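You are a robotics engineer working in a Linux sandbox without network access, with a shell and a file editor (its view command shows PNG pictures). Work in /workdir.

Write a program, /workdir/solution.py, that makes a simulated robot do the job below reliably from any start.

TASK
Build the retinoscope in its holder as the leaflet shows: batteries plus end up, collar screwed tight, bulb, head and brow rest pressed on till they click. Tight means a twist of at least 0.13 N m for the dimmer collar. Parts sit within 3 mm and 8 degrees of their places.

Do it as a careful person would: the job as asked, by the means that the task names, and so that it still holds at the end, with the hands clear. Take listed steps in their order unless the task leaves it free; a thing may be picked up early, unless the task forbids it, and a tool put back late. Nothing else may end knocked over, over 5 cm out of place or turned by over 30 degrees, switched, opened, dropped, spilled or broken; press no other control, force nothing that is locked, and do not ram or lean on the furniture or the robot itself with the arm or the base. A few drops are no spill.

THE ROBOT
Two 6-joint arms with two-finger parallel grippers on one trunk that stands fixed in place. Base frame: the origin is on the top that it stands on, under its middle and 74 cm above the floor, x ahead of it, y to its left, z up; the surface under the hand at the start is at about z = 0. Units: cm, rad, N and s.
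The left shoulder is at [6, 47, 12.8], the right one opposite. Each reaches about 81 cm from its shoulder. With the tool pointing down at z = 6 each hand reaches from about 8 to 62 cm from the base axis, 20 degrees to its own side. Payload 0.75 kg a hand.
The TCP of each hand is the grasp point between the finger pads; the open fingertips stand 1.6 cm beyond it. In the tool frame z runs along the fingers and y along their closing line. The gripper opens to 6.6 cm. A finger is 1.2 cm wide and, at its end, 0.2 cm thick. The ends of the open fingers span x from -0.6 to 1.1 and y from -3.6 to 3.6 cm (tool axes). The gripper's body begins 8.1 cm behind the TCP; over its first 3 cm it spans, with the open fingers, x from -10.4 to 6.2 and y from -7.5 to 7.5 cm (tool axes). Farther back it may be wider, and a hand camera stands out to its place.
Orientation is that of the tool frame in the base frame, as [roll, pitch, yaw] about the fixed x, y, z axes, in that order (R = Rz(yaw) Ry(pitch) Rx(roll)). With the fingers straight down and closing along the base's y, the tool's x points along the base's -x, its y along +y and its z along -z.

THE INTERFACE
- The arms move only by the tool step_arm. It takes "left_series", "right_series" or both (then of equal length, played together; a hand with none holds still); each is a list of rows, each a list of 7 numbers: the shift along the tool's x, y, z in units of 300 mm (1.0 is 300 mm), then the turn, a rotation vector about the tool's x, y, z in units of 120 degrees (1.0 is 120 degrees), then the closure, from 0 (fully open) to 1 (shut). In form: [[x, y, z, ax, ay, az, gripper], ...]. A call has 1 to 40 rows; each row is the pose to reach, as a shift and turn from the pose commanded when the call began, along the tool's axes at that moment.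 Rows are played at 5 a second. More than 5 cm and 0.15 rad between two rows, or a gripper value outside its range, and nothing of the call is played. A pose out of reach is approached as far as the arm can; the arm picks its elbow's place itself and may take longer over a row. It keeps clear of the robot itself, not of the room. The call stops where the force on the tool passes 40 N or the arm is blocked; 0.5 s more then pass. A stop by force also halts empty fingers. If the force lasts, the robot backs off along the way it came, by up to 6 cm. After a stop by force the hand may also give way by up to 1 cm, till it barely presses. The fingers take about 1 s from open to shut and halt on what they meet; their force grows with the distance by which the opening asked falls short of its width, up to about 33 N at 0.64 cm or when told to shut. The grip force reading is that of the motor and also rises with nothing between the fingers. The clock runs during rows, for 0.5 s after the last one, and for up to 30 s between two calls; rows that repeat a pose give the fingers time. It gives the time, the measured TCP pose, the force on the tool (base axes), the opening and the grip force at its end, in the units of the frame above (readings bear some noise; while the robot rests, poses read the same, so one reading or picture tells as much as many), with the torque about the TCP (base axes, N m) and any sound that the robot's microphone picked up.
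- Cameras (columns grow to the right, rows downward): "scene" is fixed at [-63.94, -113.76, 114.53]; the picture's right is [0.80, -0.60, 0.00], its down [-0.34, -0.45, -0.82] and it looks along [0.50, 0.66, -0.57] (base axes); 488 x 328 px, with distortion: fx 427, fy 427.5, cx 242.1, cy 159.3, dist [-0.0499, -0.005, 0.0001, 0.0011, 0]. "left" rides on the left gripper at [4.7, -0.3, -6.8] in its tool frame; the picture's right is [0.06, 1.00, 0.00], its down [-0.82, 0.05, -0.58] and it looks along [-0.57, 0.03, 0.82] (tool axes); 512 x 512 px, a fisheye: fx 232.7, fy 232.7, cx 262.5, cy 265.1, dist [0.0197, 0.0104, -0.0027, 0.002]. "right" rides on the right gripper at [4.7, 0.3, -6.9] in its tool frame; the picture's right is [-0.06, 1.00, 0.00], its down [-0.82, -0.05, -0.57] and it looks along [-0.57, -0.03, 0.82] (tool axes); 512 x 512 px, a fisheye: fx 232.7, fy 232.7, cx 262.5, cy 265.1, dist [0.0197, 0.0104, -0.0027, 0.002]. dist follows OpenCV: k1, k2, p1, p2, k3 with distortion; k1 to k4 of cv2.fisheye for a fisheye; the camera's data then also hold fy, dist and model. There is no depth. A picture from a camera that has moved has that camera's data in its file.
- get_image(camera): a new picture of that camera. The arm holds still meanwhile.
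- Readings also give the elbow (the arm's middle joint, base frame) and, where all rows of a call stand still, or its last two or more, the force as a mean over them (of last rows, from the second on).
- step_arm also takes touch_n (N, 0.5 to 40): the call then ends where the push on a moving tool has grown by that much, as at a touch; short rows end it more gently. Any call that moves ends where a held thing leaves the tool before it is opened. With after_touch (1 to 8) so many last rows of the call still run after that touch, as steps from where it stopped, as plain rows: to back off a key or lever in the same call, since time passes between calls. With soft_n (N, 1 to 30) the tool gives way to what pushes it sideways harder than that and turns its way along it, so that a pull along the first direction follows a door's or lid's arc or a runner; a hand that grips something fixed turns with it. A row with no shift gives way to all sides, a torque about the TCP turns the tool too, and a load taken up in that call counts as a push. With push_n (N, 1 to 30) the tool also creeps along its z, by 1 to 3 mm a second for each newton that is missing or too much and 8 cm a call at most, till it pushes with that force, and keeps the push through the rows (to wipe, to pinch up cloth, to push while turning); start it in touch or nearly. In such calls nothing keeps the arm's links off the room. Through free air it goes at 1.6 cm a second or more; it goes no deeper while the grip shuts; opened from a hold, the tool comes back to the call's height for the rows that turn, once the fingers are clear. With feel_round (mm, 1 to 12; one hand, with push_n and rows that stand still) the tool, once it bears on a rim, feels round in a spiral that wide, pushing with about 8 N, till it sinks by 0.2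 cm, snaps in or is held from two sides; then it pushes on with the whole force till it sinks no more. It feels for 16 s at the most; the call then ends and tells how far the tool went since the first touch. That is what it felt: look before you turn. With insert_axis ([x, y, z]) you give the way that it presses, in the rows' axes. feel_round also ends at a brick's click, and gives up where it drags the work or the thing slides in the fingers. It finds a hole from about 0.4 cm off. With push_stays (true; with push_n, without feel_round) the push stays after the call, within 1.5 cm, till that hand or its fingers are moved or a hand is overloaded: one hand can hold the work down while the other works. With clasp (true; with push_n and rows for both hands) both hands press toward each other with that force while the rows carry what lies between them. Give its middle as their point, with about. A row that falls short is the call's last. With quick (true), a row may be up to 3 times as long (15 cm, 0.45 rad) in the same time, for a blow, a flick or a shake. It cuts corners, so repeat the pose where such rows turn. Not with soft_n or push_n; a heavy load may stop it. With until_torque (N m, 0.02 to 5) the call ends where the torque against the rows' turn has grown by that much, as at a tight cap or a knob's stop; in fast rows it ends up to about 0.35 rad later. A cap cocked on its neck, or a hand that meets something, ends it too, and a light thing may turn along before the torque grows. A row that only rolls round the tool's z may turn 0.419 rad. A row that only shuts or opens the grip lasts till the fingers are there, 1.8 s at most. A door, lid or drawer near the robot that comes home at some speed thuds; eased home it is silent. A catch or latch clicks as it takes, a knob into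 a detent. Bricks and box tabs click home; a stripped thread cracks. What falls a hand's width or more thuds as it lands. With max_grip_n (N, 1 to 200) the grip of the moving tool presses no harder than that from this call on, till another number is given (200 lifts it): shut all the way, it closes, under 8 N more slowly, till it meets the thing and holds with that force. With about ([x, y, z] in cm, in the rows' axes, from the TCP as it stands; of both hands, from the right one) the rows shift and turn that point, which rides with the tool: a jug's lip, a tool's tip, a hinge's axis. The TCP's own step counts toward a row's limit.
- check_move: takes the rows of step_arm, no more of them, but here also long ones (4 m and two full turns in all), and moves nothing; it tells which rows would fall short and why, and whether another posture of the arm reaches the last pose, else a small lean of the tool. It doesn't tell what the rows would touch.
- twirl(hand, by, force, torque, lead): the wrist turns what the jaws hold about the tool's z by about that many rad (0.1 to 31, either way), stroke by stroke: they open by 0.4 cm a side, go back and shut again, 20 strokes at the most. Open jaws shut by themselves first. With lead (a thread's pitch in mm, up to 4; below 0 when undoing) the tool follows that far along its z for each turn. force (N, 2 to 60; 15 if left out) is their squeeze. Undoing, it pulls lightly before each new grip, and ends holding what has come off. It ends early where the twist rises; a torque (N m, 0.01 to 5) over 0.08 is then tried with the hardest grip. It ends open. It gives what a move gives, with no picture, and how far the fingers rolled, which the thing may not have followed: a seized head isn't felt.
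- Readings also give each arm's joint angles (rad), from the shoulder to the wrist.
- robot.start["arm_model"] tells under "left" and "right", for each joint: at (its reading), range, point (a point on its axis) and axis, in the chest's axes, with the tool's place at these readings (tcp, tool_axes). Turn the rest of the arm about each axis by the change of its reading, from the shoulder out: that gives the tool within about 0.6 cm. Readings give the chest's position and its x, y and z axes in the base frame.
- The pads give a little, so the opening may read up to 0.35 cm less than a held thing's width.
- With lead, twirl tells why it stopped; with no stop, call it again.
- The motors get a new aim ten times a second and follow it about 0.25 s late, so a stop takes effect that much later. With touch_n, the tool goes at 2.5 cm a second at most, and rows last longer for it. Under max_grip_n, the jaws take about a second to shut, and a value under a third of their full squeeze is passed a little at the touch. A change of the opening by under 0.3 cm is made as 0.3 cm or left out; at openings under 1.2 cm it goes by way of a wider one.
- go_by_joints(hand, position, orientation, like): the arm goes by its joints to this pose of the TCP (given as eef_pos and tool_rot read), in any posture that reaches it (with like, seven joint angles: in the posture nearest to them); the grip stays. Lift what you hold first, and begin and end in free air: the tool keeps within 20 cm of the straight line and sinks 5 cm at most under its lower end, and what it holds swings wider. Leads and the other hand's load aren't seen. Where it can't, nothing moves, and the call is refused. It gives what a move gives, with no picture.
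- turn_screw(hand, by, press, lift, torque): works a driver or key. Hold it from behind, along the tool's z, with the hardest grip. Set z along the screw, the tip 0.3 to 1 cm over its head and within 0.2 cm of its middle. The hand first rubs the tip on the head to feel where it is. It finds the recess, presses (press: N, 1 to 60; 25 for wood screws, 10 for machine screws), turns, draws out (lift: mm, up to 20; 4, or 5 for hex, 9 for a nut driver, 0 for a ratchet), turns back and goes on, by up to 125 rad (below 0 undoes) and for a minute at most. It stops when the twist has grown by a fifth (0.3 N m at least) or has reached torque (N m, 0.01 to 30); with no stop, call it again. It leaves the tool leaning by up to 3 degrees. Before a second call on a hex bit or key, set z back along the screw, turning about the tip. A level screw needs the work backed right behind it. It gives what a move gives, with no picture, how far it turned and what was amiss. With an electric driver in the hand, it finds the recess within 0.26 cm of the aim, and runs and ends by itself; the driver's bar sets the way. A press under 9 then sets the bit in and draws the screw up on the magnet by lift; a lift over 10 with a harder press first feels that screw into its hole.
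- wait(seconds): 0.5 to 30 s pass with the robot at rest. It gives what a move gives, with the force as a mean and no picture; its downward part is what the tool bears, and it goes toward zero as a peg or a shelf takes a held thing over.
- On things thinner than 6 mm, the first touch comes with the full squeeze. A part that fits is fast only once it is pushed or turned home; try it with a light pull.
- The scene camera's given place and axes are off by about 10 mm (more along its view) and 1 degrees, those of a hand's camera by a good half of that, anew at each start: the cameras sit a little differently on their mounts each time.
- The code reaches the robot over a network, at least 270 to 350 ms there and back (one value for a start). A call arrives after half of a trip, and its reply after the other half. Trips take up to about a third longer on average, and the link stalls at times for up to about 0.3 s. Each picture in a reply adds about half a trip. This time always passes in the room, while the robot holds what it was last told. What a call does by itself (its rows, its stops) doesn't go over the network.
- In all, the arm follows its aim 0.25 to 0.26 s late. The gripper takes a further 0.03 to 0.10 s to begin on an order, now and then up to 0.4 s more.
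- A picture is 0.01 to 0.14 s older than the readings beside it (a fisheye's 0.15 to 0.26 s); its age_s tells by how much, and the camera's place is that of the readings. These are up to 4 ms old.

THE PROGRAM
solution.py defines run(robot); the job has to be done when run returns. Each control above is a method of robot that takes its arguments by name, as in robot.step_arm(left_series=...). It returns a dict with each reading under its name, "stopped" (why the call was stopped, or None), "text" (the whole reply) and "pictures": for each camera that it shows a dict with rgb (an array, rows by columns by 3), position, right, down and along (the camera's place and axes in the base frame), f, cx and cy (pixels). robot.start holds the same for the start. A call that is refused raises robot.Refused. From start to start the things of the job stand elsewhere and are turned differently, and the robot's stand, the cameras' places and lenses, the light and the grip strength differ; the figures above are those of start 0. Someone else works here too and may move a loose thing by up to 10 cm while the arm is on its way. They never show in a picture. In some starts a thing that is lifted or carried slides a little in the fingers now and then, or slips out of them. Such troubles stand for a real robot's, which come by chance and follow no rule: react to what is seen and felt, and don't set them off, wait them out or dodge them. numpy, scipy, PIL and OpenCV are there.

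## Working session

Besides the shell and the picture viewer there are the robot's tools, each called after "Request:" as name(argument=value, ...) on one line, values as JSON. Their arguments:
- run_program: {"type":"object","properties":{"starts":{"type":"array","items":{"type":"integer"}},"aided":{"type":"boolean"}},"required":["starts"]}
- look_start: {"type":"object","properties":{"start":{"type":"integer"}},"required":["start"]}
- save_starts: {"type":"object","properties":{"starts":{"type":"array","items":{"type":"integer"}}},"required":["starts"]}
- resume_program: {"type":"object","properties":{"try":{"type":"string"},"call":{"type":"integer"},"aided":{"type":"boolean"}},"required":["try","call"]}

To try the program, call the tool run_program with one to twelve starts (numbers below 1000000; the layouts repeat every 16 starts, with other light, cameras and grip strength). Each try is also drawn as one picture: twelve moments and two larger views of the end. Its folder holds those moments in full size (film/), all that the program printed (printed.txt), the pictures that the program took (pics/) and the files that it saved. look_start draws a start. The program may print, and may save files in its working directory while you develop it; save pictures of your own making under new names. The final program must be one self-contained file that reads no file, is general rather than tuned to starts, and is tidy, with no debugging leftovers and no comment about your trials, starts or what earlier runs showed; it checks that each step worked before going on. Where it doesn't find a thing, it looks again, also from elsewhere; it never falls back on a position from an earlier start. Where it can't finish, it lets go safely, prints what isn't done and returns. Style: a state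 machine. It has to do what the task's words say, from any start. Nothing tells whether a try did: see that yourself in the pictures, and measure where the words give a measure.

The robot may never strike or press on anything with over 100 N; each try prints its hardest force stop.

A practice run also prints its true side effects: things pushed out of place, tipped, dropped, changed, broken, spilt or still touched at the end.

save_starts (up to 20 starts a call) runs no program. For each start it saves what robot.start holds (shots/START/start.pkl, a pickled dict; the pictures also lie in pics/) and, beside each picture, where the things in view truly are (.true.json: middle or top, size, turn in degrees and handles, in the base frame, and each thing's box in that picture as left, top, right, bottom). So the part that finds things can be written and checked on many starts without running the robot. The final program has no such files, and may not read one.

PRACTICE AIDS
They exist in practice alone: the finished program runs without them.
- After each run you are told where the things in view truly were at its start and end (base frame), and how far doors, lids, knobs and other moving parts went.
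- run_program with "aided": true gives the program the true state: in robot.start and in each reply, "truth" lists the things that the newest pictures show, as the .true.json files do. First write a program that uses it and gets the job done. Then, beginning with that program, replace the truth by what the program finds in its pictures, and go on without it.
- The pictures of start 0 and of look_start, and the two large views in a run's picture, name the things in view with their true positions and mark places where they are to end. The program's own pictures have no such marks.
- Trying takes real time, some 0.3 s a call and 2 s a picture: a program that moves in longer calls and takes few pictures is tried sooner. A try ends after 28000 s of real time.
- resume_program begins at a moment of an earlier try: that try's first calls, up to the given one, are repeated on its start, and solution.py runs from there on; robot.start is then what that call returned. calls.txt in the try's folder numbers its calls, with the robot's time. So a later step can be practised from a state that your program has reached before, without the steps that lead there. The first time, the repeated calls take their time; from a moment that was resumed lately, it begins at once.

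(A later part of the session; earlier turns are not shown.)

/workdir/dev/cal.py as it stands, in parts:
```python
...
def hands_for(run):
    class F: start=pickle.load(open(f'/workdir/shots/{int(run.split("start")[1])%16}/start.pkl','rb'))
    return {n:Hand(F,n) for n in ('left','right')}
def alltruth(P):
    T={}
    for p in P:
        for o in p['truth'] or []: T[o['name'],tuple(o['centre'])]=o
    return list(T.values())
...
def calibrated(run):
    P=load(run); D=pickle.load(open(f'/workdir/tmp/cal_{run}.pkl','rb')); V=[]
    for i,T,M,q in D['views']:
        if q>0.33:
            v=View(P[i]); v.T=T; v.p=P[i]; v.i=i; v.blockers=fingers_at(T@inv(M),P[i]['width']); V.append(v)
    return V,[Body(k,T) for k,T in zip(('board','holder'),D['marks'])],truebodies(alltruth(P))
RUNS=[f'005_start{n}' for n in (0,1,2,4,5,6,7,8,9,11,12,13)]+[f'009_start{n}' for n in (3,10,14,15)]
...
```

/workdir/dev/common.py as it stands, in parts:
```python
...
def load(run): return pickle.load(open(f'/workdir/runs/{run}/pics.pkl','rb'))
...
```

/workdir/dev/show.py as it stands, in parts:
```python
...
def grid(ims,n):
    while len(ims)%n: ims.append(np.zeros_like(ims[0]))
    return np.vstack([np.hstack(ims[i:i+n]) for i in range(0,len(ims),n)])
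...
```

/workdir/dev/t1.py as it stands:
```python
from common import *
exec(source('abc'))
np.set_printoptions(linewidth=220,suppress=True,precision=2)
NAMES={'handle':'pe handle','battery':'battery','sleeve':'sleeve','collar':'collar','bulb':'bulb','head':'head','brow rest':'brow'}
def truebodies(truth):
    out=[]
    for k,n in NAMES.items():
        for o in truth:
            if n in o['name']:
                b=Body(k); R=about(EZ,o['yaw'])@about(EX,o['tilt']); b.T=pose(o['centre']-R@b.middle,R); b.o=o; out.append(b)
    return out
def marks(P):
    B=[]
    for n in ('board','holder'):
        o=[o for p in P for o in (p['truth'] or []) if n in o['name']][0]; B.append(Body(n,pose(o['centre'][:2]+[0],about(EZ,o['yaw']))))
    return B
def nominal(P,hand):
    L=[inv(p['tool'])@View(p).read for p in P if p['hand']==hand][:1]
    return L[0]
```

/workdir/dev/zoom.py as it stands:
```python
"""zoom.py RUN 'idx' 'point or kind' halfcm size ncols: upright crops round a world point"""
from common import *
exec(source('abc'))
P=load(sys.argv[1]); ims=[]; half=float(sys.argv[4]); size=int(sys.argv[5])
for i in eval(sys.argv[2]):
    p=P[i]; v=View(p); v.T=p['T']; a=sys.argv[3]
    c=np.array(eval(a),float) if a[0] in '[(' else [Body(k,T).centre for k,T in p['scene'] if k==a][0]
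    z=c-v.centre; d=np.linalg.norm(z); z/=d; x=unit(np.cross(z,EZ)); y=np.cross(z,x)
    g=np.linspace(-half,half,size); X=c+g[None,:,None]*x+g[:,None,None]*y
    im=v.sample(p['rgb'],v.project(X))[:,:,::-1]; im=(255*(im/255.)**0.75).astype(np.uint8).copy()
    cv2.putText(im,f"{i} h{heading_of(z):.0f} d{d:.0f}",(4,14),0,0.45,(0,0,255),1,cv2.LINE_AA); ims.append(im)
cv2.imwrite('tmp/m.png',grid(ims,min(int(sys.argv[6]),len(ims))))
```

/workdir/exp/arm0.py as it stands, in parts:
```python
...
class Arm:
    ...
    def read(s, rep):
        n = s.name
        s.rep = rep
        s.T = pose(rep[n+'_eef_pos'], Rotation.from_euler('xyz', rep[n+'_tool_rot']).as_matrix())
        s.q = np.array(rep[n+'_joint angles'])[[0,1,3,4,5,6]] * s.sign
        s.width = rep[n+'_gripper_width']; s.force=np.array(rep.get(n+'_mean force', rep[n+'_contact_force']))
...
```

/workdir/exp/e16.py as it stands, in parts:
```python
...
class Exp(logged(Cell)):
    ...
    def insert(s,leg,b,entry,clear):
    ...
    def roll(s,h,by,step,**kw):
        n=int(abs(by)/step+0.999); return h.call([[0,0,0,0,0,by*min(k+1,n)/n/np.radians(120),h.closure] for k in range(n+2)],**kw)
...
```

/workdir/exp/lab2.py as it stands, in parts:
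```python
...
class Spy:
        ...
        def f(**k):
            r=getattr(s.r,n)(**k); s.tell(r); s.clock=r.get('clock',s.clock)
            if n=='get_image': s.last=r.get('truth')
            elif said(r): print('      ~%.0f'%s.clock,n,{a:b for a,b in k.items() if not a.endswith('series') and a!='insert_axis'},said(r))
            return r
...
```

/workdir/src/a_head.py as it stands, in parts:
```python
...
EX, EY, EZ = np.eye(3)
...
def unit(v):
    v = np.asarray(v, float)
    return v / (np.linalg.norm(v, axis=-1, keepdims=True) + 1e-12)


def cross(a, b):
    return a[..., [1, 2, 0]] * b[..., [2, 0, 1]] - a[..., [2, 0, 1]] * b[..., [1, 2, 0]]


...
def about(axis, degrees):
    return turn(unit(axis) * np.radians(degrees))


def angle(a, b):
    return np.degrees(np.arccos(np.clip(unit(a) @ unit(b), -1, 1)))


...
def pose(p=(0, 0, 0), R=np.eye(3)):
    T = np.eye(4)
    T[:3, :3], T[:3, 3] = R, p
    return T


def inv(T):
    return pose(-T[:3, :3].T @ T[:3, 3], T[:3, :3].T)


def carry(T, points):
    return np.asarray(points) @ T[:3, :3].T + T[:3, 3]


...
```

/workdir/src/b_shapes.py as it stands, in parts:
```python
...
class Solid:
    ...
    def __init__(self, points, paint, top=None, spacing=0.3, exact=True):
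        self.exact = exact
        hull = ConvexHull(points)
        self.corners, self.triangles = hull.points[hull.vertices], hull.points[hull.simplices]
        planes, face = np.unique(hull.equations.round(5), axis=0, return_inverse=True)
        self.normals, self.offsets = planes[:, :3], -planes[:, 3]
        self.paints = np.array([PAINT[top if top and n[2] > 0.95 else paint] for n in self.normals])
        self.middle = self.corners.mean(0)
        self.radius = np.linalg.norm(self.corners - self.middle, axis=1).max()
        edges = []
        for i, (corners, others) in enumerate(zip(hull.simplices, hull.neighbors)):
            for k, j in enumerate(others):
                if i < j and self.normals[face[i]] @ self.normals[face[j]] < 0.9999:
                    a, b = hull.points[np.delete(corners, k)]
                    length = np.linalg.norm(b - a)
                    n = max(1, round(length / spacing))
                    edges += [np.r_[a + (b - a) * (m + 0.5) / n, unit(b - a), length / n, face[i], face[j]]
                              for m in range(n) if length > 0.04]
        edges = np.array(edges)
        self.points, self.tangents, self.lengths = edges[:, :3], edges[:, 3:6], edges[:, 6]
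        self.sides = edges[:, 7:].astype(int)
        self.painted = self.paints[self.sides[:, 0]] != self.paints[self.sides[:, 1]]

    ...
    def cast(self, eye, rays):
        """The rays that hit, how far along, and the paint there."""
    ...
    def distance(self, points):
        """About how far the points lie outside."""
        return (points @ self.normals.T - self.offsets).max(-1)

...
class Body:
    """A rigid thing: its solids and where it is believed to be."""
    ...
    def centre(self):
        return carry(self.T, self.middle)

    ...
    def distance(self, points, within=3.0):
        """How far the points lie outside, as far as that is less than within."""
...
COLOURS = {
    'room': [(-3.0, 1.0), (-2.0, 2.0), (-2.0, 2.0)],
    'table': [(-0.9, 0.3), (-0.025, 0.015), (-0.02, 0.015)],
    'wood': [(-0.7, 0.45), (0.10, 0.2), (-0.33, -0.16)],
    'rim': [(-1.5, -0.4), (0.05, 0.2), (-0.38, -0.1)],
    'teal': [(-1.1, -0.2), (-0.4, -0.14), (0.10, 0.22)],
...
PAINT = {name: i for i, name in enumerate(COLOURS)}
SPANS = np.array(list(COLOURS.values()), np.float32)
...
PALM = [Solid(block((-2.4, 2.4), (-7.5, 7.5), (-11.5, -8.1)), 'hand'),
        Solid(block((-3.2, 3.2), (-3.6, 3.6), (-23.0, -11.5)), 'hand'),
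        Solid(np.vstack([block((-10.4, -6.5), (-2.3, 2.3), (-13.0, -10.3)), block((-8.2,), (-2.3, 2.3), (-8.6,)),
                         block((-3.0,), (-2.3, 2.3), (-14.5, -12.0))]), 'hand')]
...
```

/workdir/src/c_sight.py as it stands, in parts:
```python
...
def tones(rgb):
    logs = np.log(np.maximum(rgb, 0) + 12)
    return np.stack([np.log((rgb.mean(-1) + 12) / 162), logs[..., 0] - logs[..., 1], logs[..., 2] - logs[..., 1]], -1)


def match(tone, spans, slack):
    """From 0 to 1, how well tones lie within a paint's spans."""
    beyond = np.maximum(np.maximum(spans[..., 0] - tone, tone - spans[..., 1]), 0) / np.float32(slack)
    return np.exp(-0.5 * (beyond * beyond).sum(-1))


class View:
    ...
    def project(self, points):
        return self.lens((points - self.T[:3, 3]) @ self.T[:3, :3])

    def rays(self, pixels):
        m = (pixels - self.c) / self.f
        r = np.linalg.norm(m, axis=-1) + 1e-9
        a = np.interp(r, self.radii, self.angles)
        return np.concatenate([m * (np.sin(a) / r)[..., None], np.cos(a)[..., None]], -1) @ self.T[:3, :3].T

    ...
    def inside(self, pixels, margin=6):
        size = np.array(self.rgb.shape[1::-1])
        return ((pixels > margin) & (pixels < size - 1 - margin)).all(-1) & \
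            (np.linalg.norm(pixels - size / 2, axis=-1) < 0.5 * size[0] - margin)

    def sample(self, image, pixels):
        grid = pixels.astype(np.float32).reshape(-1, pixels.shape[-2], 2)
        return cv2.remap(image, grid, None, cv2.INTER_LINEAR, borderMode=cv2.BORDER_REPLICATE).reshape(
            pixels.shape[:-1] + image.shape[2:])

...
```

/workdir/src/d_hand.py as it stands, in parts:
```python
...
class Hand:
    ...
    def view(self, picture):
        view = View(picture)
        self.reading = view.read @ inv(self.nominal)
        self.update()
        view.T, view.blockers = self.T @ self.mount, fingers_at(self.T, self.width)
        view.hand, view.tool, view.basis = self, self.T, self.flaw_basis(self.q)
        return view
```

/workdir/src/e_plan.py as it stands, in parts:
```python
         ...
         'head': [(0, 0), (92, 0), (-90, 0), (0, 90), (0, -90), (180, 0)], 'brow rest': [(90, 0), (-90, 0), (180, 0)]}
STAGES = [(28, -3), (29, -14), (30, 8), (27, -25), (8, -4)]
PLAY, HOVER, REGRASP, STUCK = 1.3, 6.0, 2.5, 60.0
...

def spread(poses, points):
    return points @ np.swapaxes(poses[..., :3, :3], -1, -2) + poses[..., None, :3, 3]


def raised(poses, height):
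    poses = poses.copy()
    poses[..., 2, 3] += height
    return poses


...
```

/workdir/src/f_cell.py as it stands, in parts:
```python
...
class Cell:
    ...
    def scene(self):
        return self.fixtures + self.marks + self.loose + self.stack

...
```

View /workdir/tmp/m.png

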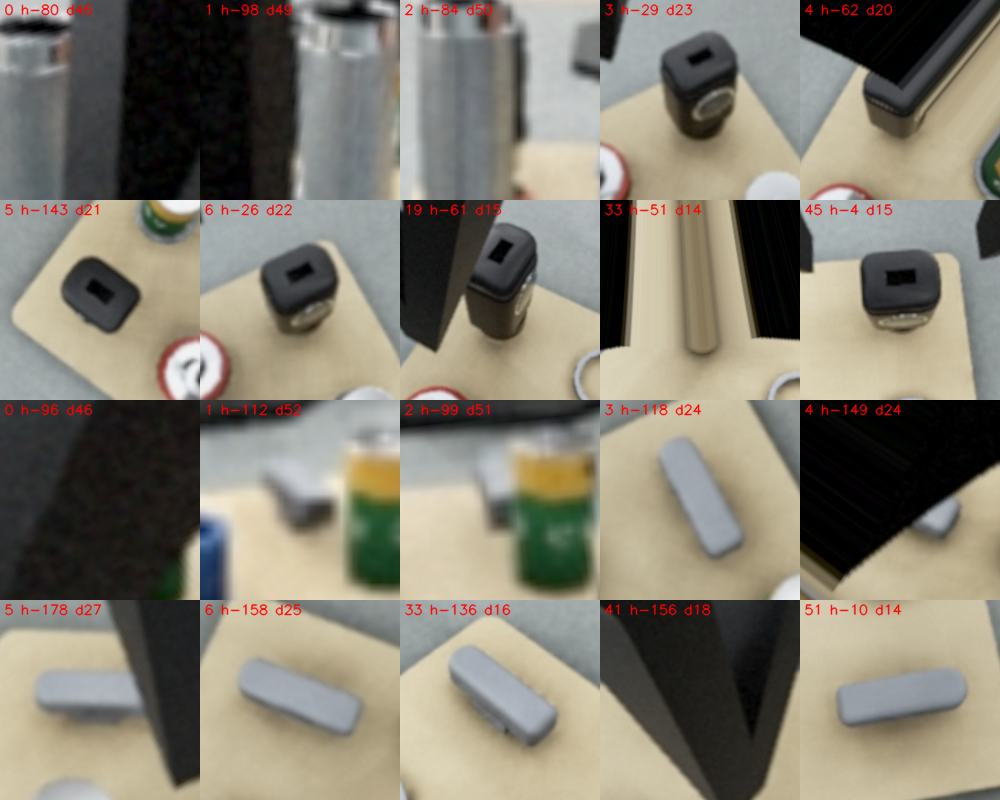

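```bash
cd /workdir
python3 - <<'E'
import sys; sys.path.insert(0,'dev')
from cal import *
ims=[]
for run in ('005_start0','005_start6','005_start8','005_start12'):
    V,M,parts=calibrated(run); c=[b.centre for b in parts if b.kind=='handle'][0]
    good=sorted([v for v in V if v.inside(v.project(c),60) and v.project(c)[1]<300],key=lambda v:np.linalg.norm(v.centre-c))[:5]
    for v in good+[good[0]]*(5-len(good)):
        z=c-v.centre; d=np.linalg.norm(z); z/=d; x=unit(np.cross(z,EZ)); y=np.cross(z,x); g=np.linspace(-9,9,220); X=c+g[None,:,None]*x+g[:,None,None]*y
        im=np.clip(v.sample(v.rgb,v.project(X))[:,:,::-1],0,255).astype(np.uint8).copy(); cv2.putText(im,f"{run[-2:]} d{d:.0f}",(4,14),0,0.45,(0,0,255),1,cv2.LINE_AA); ims.append(im)
cv2.imwrite('tmp/m.png',grid(ims,5))
E
```

```text
(no output)
```

View /workdir/tmp/m.png

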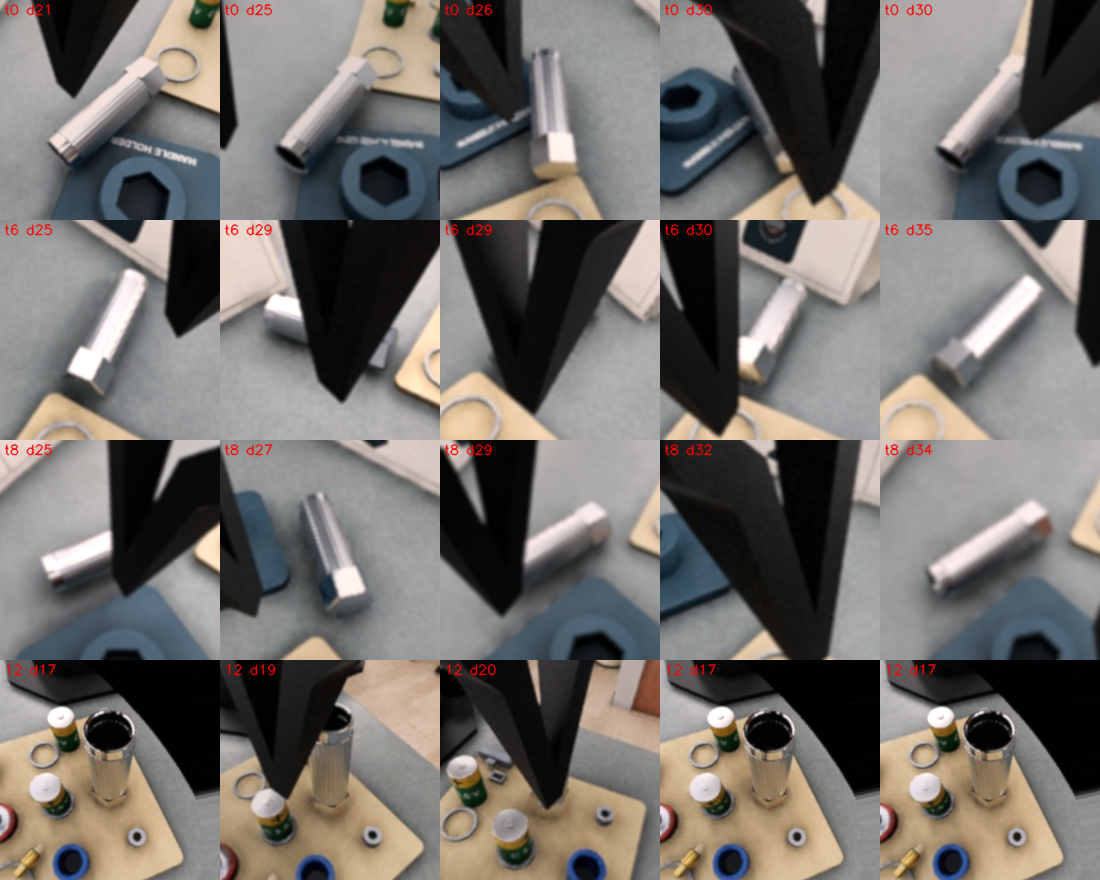

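```bash
cd /workdir; cat dev/t1.py | head -30; cat > src/ca_find.py <<'E'


# ---------------------------------------------------------------- finding things

# How a thing can rest, as turns about its x and y.
RESTS = {'board': [(0, 0)], 'holder': [(0, 0)], 'handle': [(0, 0), (0, 90), (180, 0)],
         'battery': [(0, 0), (90, 0), (180, 0)], 'sleeve': [(0, 0), (90, 0)],
         'collar': [(0, 0), (120, 0), (180, 0)], 'bulb': [(0, 0), (90, 0)],
         'head': [(0, 0), (92, 0), (-90, 0), (0, 90), (0, -90), (180, 0)], 'brow rest': [(0, 0), (90, 0), (-90, 0), (180, 0)]}
FOLDS = {'handle': 6, 'head': 1, 'brow rest': 1, 'board': 1, 'holder': 1}
TELLING = np.float32([0.65 if name == 'chrome' else 1 for name in COLOURS])[:, None]
GRID = 0.5
SPOTS = np.mgrid[-5:38:GRID, -38:38:GRID].transpose(1, 2, 0)


def spread(poses, points):
    return points @ np.swapaxes(poses[..., :3, :3], -1, -2) + poses[..., None, :3, 3]


def attitudes(kind):
    return [about(EX, rx) @ about(EY, ry) for rx, ry in RESTS[kind]]


def floor_at(points, marks):
    """The height of the table, the board or the holder's plate under the points."""
    floor = np.zeros(points.shape[:-1])
    for mark in marks:
        size = mark.solids[0].corners.max(0)
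        over = (abs(carry(inv(mark.T), points)[..., :2]) < size[:2]).all(-1)
        floor = np.where(over, np.maximum(floor, size[2]), floor)
    return floor


def clearance(kind, poses, marks):
    """How far a thing at these poses is above what lies under it."""
    corners = spread(poses, Body(kind).corners[::2])
    return (corners[..., 2] - floor_at(corners, marks)).min(-1)


class Evidence:
    """At half size: what a view shows beyond the known scene, and which paints would explain it."""

    def __init__(self, view, scene):
        self.view, self.size = view, len(view.rgb) // 2
        pixels = 2.0 * np.mgrid[:self.size, :self.size].T + 0.5
        tone = tones(view.sample(view.rgb, pixels)).reshape(-1, 3)
        self.matches = np.array([match(tone, span, (0.15, 0.025, 0.03)) for span in SPANS])
        self.rays = view.rays(pixels).reshape(-1, 3)
        palm = Body('palm', view.tool, PALM[:1])
        self.depth, self.paint, _ = view.cast(self.rays, scene + view.blockers + [palm])
        hand = ((self.paint == PAINT['hand']) | ~view.inside(pixels, 10).ravel()).astype(np.uint8)
        self.depth[cv2.dilate(hand.reshape(self.size, -1), np.ones((7, 7), np.uint8)).ravel() > 0] = 0
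        self.weigh()

    def add(self, body):
        depth, paint, owner = self.view.cast(self.rays, [body])
        front = (owner == 0) & (depth < self.depth + 0.3)
        self.depth[front], self.paint[front] = depth[front], paint[front]
        self.weigh()

    def weigh(self):
        every = np.arange(len(self.paint))
        steps = (0, 1, -1, self.size, -self.size)
        explained = np.max([self.matches[np.roll(self.paint, k), every] for k in steps], axis=0)
        self.gains = TELLING * self.matches - explained

    def lookup(self, points):
        """The pixel that shows each point, and whether nothing known hides it."""
        u, v = np.moveaxis(np.clip(self.view.project(points) / 2 + 0.25, 0, self.size - 1).astype(int), -1, 0)
        pixel = v * self.size + u
        return pixel, np.linalg.norm(points - self.view.centre, axis=-1) < self.depth[pixel] + 0.5


class Search:
    """Looks for one kind of thing in the evidence of several views."""

    def __init__(self, kind, evidence, scene):
        self.kind, self.evidence, self.scene = kind, evidence, scene
        self.marks = [b for b in scene if b.kind in ('board', 'holder')]
        self.body, self.flat = Body(kind, pose()), kind in ('board', 'holder')
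        self.rng = np.random.default_rng(1)
        triangles = np.concatenate([s.triangles for s in self.body.solids])
        normals = np.concatenate([s.normals[s.faces] for s in self.body.solids])
        paints = np.concatenate([s.paints[s.faces] for s in self.body.solids])
        areas = np.linalg.norm(cross(triangles[:, 1] - triangles[:, 0], triangles[:, 2] - triangles[:, 0]), axis=1) / 2
        picks = self.rng.permutation(np.searchsorted(np.cumsum(areas), (np.arange(900) + 0.5) / 900 * areas.sum()))
        points = (self.rng.dirichlet(np.ones(3), 900)[:, :, None] * triangles[picks]).sum(1)
        outer = self.body.distance(points + 0.002 * normals[picks]) > 0
        self.points, self.normals, self.paints = points[outer], normals[picks][outer], paints[picks][outer]
        self.area = areas.sum() * outer.mean()

    def scores(self, poses, count=900):
        """The gain in explained pixels for each pose, and how many pixels it would cover."""
        points, normals, paints = self.points[:count], self.normals[:count], self.paints[:count]
        world, turned_normals = spread(poses, points), normals @ np.swapaxes(poses[:, :3, :3], 1, 2)
        total = np.zeros((2, len(poses)))
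        for e in self.evidence:
            to = e.view.centre - world
            facing = np.einsum('...i,...i', to, turned_normals)
            row, column = np.nonzero(facing > 0)
            pixel, seen = e.lookup(world[row, column])
            size = seen * facing[row, column] / np.maximum(np.linalg.norm(to[row, column], axis=-1), 12) ** 3
            total += [np.bincount(row, w, len(poses)) for w in (size * e.gains[paints[column], pixel], size)]
        return total * self.area / len(points) * self.evidence[0].view.f[0] ** 2

    def votes(self):
        """For each spot of the table, how much the air above it looks like this thing."""
        size = np.ptp(self.body.corners, axis=0)
        heights = [1.0] if self.flat else np.arange(0.4 * size.min(), min(size.max(), 6) + 0.8, 0.8)
        points = np.array([np.dstack([SPOTS, np.full(SPOTS.shape[:2], z)]) for z in heights])
        total, count = 0.0, 0.7
        for e in self.evidence:
            pixel, seen = e.lookup(points)
            total, count = total + seen * e.gains[np.unique(self.paints)].max(0)[pixel], count + seen
        blur = 0.25 * np.median(size) / GRID
        return np.max([cv2.GaussianBlur(level, (0, 0), blur) for level in total / count], axis=0)

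    def settle(self, rotations, middles):
        """Poses with these rotations and middles, kept from sinking into the floor or floating far above it."""
        poses = np.tile(np.eye(4), (len(rotations), 1, 1))
        poses[:, :3, :3], poses[:, :3, 3] = rotations, middles - rotations @ self.body.middle
        height = clearance(self.kind, poses, [] if self.flat else self.marks)
        poses[:, 2, 3] += (0 if self.flat else np.clip(height, -0.1, 0.5)) - height
        return poses

    def climb(self, poses, rounds, count):
        """Move each pose to a better one nearby, by random steps that get smaller."""
        for scale in np.geomspace(1, 0.2, rounds):
            noise = scale * self.rng.normal(size=(len(poses), 12, 6))
            noise[:, 0] = 0
            noise[:, 1:] *= self.rng.random((len(poses), 11, 6)) < 0.6
            tilt = 0 if self.flat else 0.1
            turns = Rotation.from_rotvec((noise[..., 3:] * [tilt, tilt, 0.2]).reshape(-1, 3)).as_matrix()
            middles = spread(poses, self.body.middle[None]) + noise[..., :3] * (0.25 + 0.08 * self.body.radius)
            tries = self.settle(turns @ np.repeat(poses[:, :3, :3], 12, 0), middles.reshape(-1, 3))
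            gains = self.scores(tries, count)[0].reshape(-1, 12)
            poses = tries[12 * np.arange(len(poses)) + gains.argmax(1)]
        return poses

    def distinct(self, poses, limit, count):
        """The best poses, without near copies."""
        chosen = []
        for T in poses[np.argsort(-self.scores(poses, count)[0])]:
            if all(not self.alike(T, other) for other in chosen):
                chosen.append(T)
                if len(chosen) == limit:
                    break
        return np.array(chosen)

    def alike(self, A, B):
        columns = [0, 2] if FOLDS.get(self.kind) == 1 else [2]
        return (np.linalg.norm(carry(A, self.body.middle) - carry(B, self.body.middle)) < 0.3 * self.body.radius
                and (A[:3, columns] * B[:3, columns]).sum(0).min() > 0.94)

    def rough(self, near=None, radius=14.0):
        """Poses where the colours speak for the thing, the best first."""
        votes = self.votes()
        if near is not None:
            votes[np.linalg.norm(SPOTS - near[:2], axis=-1) > radius] = -1
        odds = np.exp((votes - votes.max()) / 0.1).ravel()
        spots = SPOTS.reshape(-1, 2)[self.rng.choice(len(odds), 1500, p=odds / odds.sum())]
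        rests = np.array(attitudes(self.kind))[self.rng.integers(len(RESTS[self.kind]), size=len(spots))]
        yaws = Rotation.from_rotvec(self.rng.uniform(0, 2 * np.pi, (len(spots), 1)) * EZ).as_matrix()
        poses = self.settle(yaws @ rests, np.c_[spots, np.full(len(spots), -9.0)])
        poses = self.climb(self.distinct(poses, 20, 70), 5, 120)
        return self.distinct(self.climb(self.distinct(poses, 6, 300), 6, 350), 3, 900)
E
python3 - <<'E'
s=open('src/b_shapes.py').read()
s=s.replace("        self.normals, self.offsets = planes[:, :3], -planes[:, 3]\n","        self.normals, self.offsets, self.faces = planes[:, :3], -planes[:, 3], face\n")
open('src/b_shapes.py','w').write(s)
s=open('src/e_plan.py').read()
a=s.index("FOLDS = "); b=s.index("STAGES =")
s=s[:a]+s[b:]
a=s.index("def spread("); b=s.index("def raised(")
s=s[:a]+s[b:]
open('src/e_plan.py','w').write(s)
E
cat > dev/tf.py <<'E'
"""rough search on calibrated datasets"""
from cal import *
np.set_printoptions(linewidth=200,suppress=True,precision=2)
NAMES={'handle':'pe handle','battery':'battery','sleeve':'sleeve','collar':'collar','bulb':'bulb','head':'head','brow rest':'brow'}
def views_of(run,n=8):
    V,M,parts=calibrated(run); H=hands_for(run)
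    for v in V: v.tool=v.blockers[0].T@pose([0,-v.p['width']/2,0])
    V=[v for v in V if v.centre[2]>18]
    return V[::max(1,len(V)//n)][:n+1],M,alltruth(load(run))
def err(kind,T,truth):
    c=Body(kind,T).centre; O=[o for o in truth if NAMES[kind] in o['name']]
    if not O: return 'no truth'
    o=min(O,key=lambda o:np.linalg.norm(c-o['centre'])); return '%.1f t%d/%d'%(np.linalg.norm(c-o['centre']),angle(T[:3,2],EZ),o['tilt'])
if __name__=='__main__':
  for run in [r for r in RUNS if not sys.argv[1:] or r.split('start')[1] in sys.argv[1:]]:
    V,M,truth=views_of(run); t=time.time(); scene=[Body('mast',pose()),Body('leaflet',pose())]+M
    E=[Evidence(v,scene) for v in V]; print(run,len(V),'%.1fs'%(time.time()-t),end=' ')
    for kind in ('battery','battery','sleeve','collar','head','handle','bulb','brow rest'):
        S=Search(kind,E,scene); P=S.rough(); g,n=S.scores(P); print('|',kind[:4],err(kind,P[0],truth),'%.2f'%(g[0]/n[0]),end=' ')
        b=Body(kind,P[0]); scene.append(b); [e.add(b) for e in E]
    print('%.0fs'%(time.time()-t),flush=True)
E
export OMP_NUM_THREADS=1 OPENBLAS_NUM_THREADS=1; (python3 dev/tf.py 0 1 2 3 4 5 6 7 > tmp/p1.txt 2>&1 &  python3 dev/tf.py 8 9 10 11 12 13 14 15 > tmp/p2.txt 2>&1; wait); cat tmp/p1.txt tmp/p2.txt
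```

```text
from common import *
exec(source('abc'))
np.set_printoptions(linewidth=220,suppress=True,precision=2)
NAMES={'handle':'pe handle','battery':'battery','sleeve':'sleeve','collar':'collar','bulb':'bulb','head':'head','brow rest':'brow'}
def truebodies(truth):
    out=[]
    for k,n in NAMES.items():
        for o in truth:
            if n in o['name']:
                b=Body(k); R=about(EZ,o['yaw'])@about(EX,o['tilt']); b.T=pose(o['centre']-R@b.middle,R); b.o=o; out.append(b)
    return out
def marks(P):
    B=[]
    for n in ('board','holder'):
        o=[o for p in P for o in (p['truth'] or []) if n in o['name']][0]; B.append(Body(n,pose(o['centre'][:2]+[0],about(EZ,o['yaw']))))
    return B
def nominal(P,hand):
    L=[inv(p['tool'])@View(p).read for p in P if p['hand']==hand][:1]
    return L[0]
005_start0 9 0.9s | batt 0.1 t4/0 0.69 | batt 0.3 t4/0 0.48 | slee 0.4 t99/90 0.84 | coll 0.3 t3/0 0.48 | head 0.4 t97/92 0.56 | hand 0.3 t91/88 0.24 | bulb 0.0 t93/90 0.55 | brow 0.2 t82/90 0.66 4s
005_start1 9 0.9s | batt 0.2 t4/0 0.51 | batt 0.3 t86/90 0.66 | slee 0.2 t86/0 0.42 | coll 11.3 t17/15 0.28 | head 6.9 t4/90 0.08 | hand 0.6 t4/0 0.10 | bulb 0.2 t90/90 0.65 | brow 0.3 t90/90 0.67 4s
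005_start2 9 0.7s | batt 0.2 t2/0 0.65 | batt 0.1 t1/0 0.59 | slee 0.2 t82/0 0.44 | coll 0.1 t0/0 0.58 | head 0.1 t91/92 0.45 | hand 0.0 t2/0 0.28 | bulb 0.3 t8/0 0.22 | brow 0.3 t89/90 0.63 4s
005_start4 9 0.7s | batt 0.1 t2/0 0.45 | batt 10.3 t14/0 0.26 | slee 0.2 t77/0 0.50 | coll 0.6 t5/0 0.35 | head 0.3 t5/1 0.39 | hand 1.2 t11/0 0.26 | bulb 0.4 t17/0 0.22 | brow 0.2 t92/90 0.51 4s
005_start5 9 0.7s | batt 0.1 t0/0 0.54 | batt 0.1 t1/0 0.65 | slee 0.2 t74/0 0.46 | coll 0.1 t4/0 0.54 | head 0.4 t96/102 0.48 | hand 1.0 t11/0 0.26 | bulb 0.1 t80/90 0.63 | brow 0.2 t11/0 0.42 4s
005_start6 9 0.7s | batt 0.1 t1/0 0.70 | batt 0.2 t1/0 0.59 | slee 0.2 t74/0 0.54 | coll 0.2 t8/0 0.52 | head 0.3 t4/0 0.35 | hand 0.3 t89/90 0.13 | bulb 0.1 t90/90 0.76 | brow 0.4 t165/0 0.42 4s
005_start7 9 0.7s | batt 0.1 t2/0 0.61 | batt 0.1 t2/0 0.58 | slee 0.7 t72/90 0.83 | coll 0.1 t2/0 0.54 | head 0.6 t170/0 0.30 | hand 0.4 t97/80 0.30 | bulb 0.1 t90/90 0.56 | brow 0.2 t97/90 0.62 4s
009_start3 9 0.6s | batt 0.2 t0/0 0.38 | batt 0.2 t3/0 0.42 | slee 0.4 t75/0 0.48 | coll 0.1 t2/0 0.42 | head 0.6 t173/0 0.30 | hand 0.3 t1/0 0.18 | bulb 0.2 t95/90 0.37 | brow 0.3 t11/0 0.16 4s
005_start8 9 0.9s | batt 0.3 t80/90 0.58 | batt 0.3 t4/0 0.60 | slee 0.2 t98/0 0.52 | coll 0.2 t2/0 0.55 | head 0.3 t83/92 0.60 | hand 0.9 t91/90 0.07 | bulb 0.1 t88/90 0.58 | brow 0.1 t86/90 0.61 4s
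005_start9 9 0.9s | batt 0.1 t0/0 0.59 | batt 0.1 t2/0 0.59 | slee 0.2 t99/0 0.50 | coll 7.0 t25/20 0.39 | head 17.4 t15/92 0.05 | hand 1.9 t170/0 0.04 | bulb 0.4 t8/0 0.19 | brow 0.4 t165/180 0.40 4s
005_start11 9 0.7s | batt 0.2 t0/0 0.58 | batt 0.2 t88/90 0.49 | slee 0.1 t77/0 0.51 | coll 0.1 t3/0 0.55 | head 0.5 t170/0 0.35 | hand 0.2 t0/0 0.24 | bulb 0.1 t91/90 0.51 | brow 0.2 t80/109 0.38 4s
005_start12 9 0.7s | batt 0.1 t0/0 0.59 | batt 0.2 t3/0 0.55 | slee 0.1 t1/0 0.54 | coll 0.2 t9/0 0.54 | head 0.8 t7/0 0.13 | hand 1.5 t15/0 0.17 | bulb 0.1 t96/97 0.59 | brow 0.4 t94/90 0.59 4s
005_start13 9 0.7s | batt 0.1 t0/0 0.59 | batt 0.1 t0/0 0.59 | slee 0.1 t78/0 0.51 | coll 0.1 t5/0 0.54 | head 0.7 t103/90 0.50 | hand 0.2 t4/0 0.23 | bulb 0.1 t96/90 0.61 | brow 0.2 t88/90 0.70 4s
009_start10 9 0.6s | batt 0.1 t2/0 0.51 | batt 0.1 t1/0 0.51 | slee 0.2 t93/0 0.54 | coll 0.1 t4/0 0.41 | head 0.4 t13/0 0.19 | hand 0.1 t2/0 0.24 | bulb 0.0 t80/90 0.40 | brow 0.3 t87/90 0.27 4s
/workdir/dev/tf.py:19: RuntimeWarning: invalid value encountered in scalar divide
  S=Search(kind,E,scene); P=S.rough(); g,n=S.scores(P); print('|',kind[:4],err(kind,P[0],truth),'%.2f'%(g[0]/n[0]),end=' ')
009_start14 9 0.6s | batt 0.1 t0/0 0.54 | batt 0.1 t1/0 0.43 | slee 0.2 t86/0 0.39 | coll 0.1 t1/0 0.42 | head 0.8 t19/0 0.20 | hand 0.2 t0/0 0.24 | bulb 0.1 t93/90 0.33 | brow 20.9 t89/0 nan 4s
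009_start15 9 0.6s | batt 0.2 t2/0 0.47 | batt 0.3 t3/0 0.48 | slee 0.5 t89/0 0.34 | coll 0.1 t4/0 0.32 | head 0.1 t86/90 0.46 | hand 0.6 t3/0 0.23 | bulb 0.2 t95/90 0.44 | brow 0.6 t175/90 0.25 4s
```

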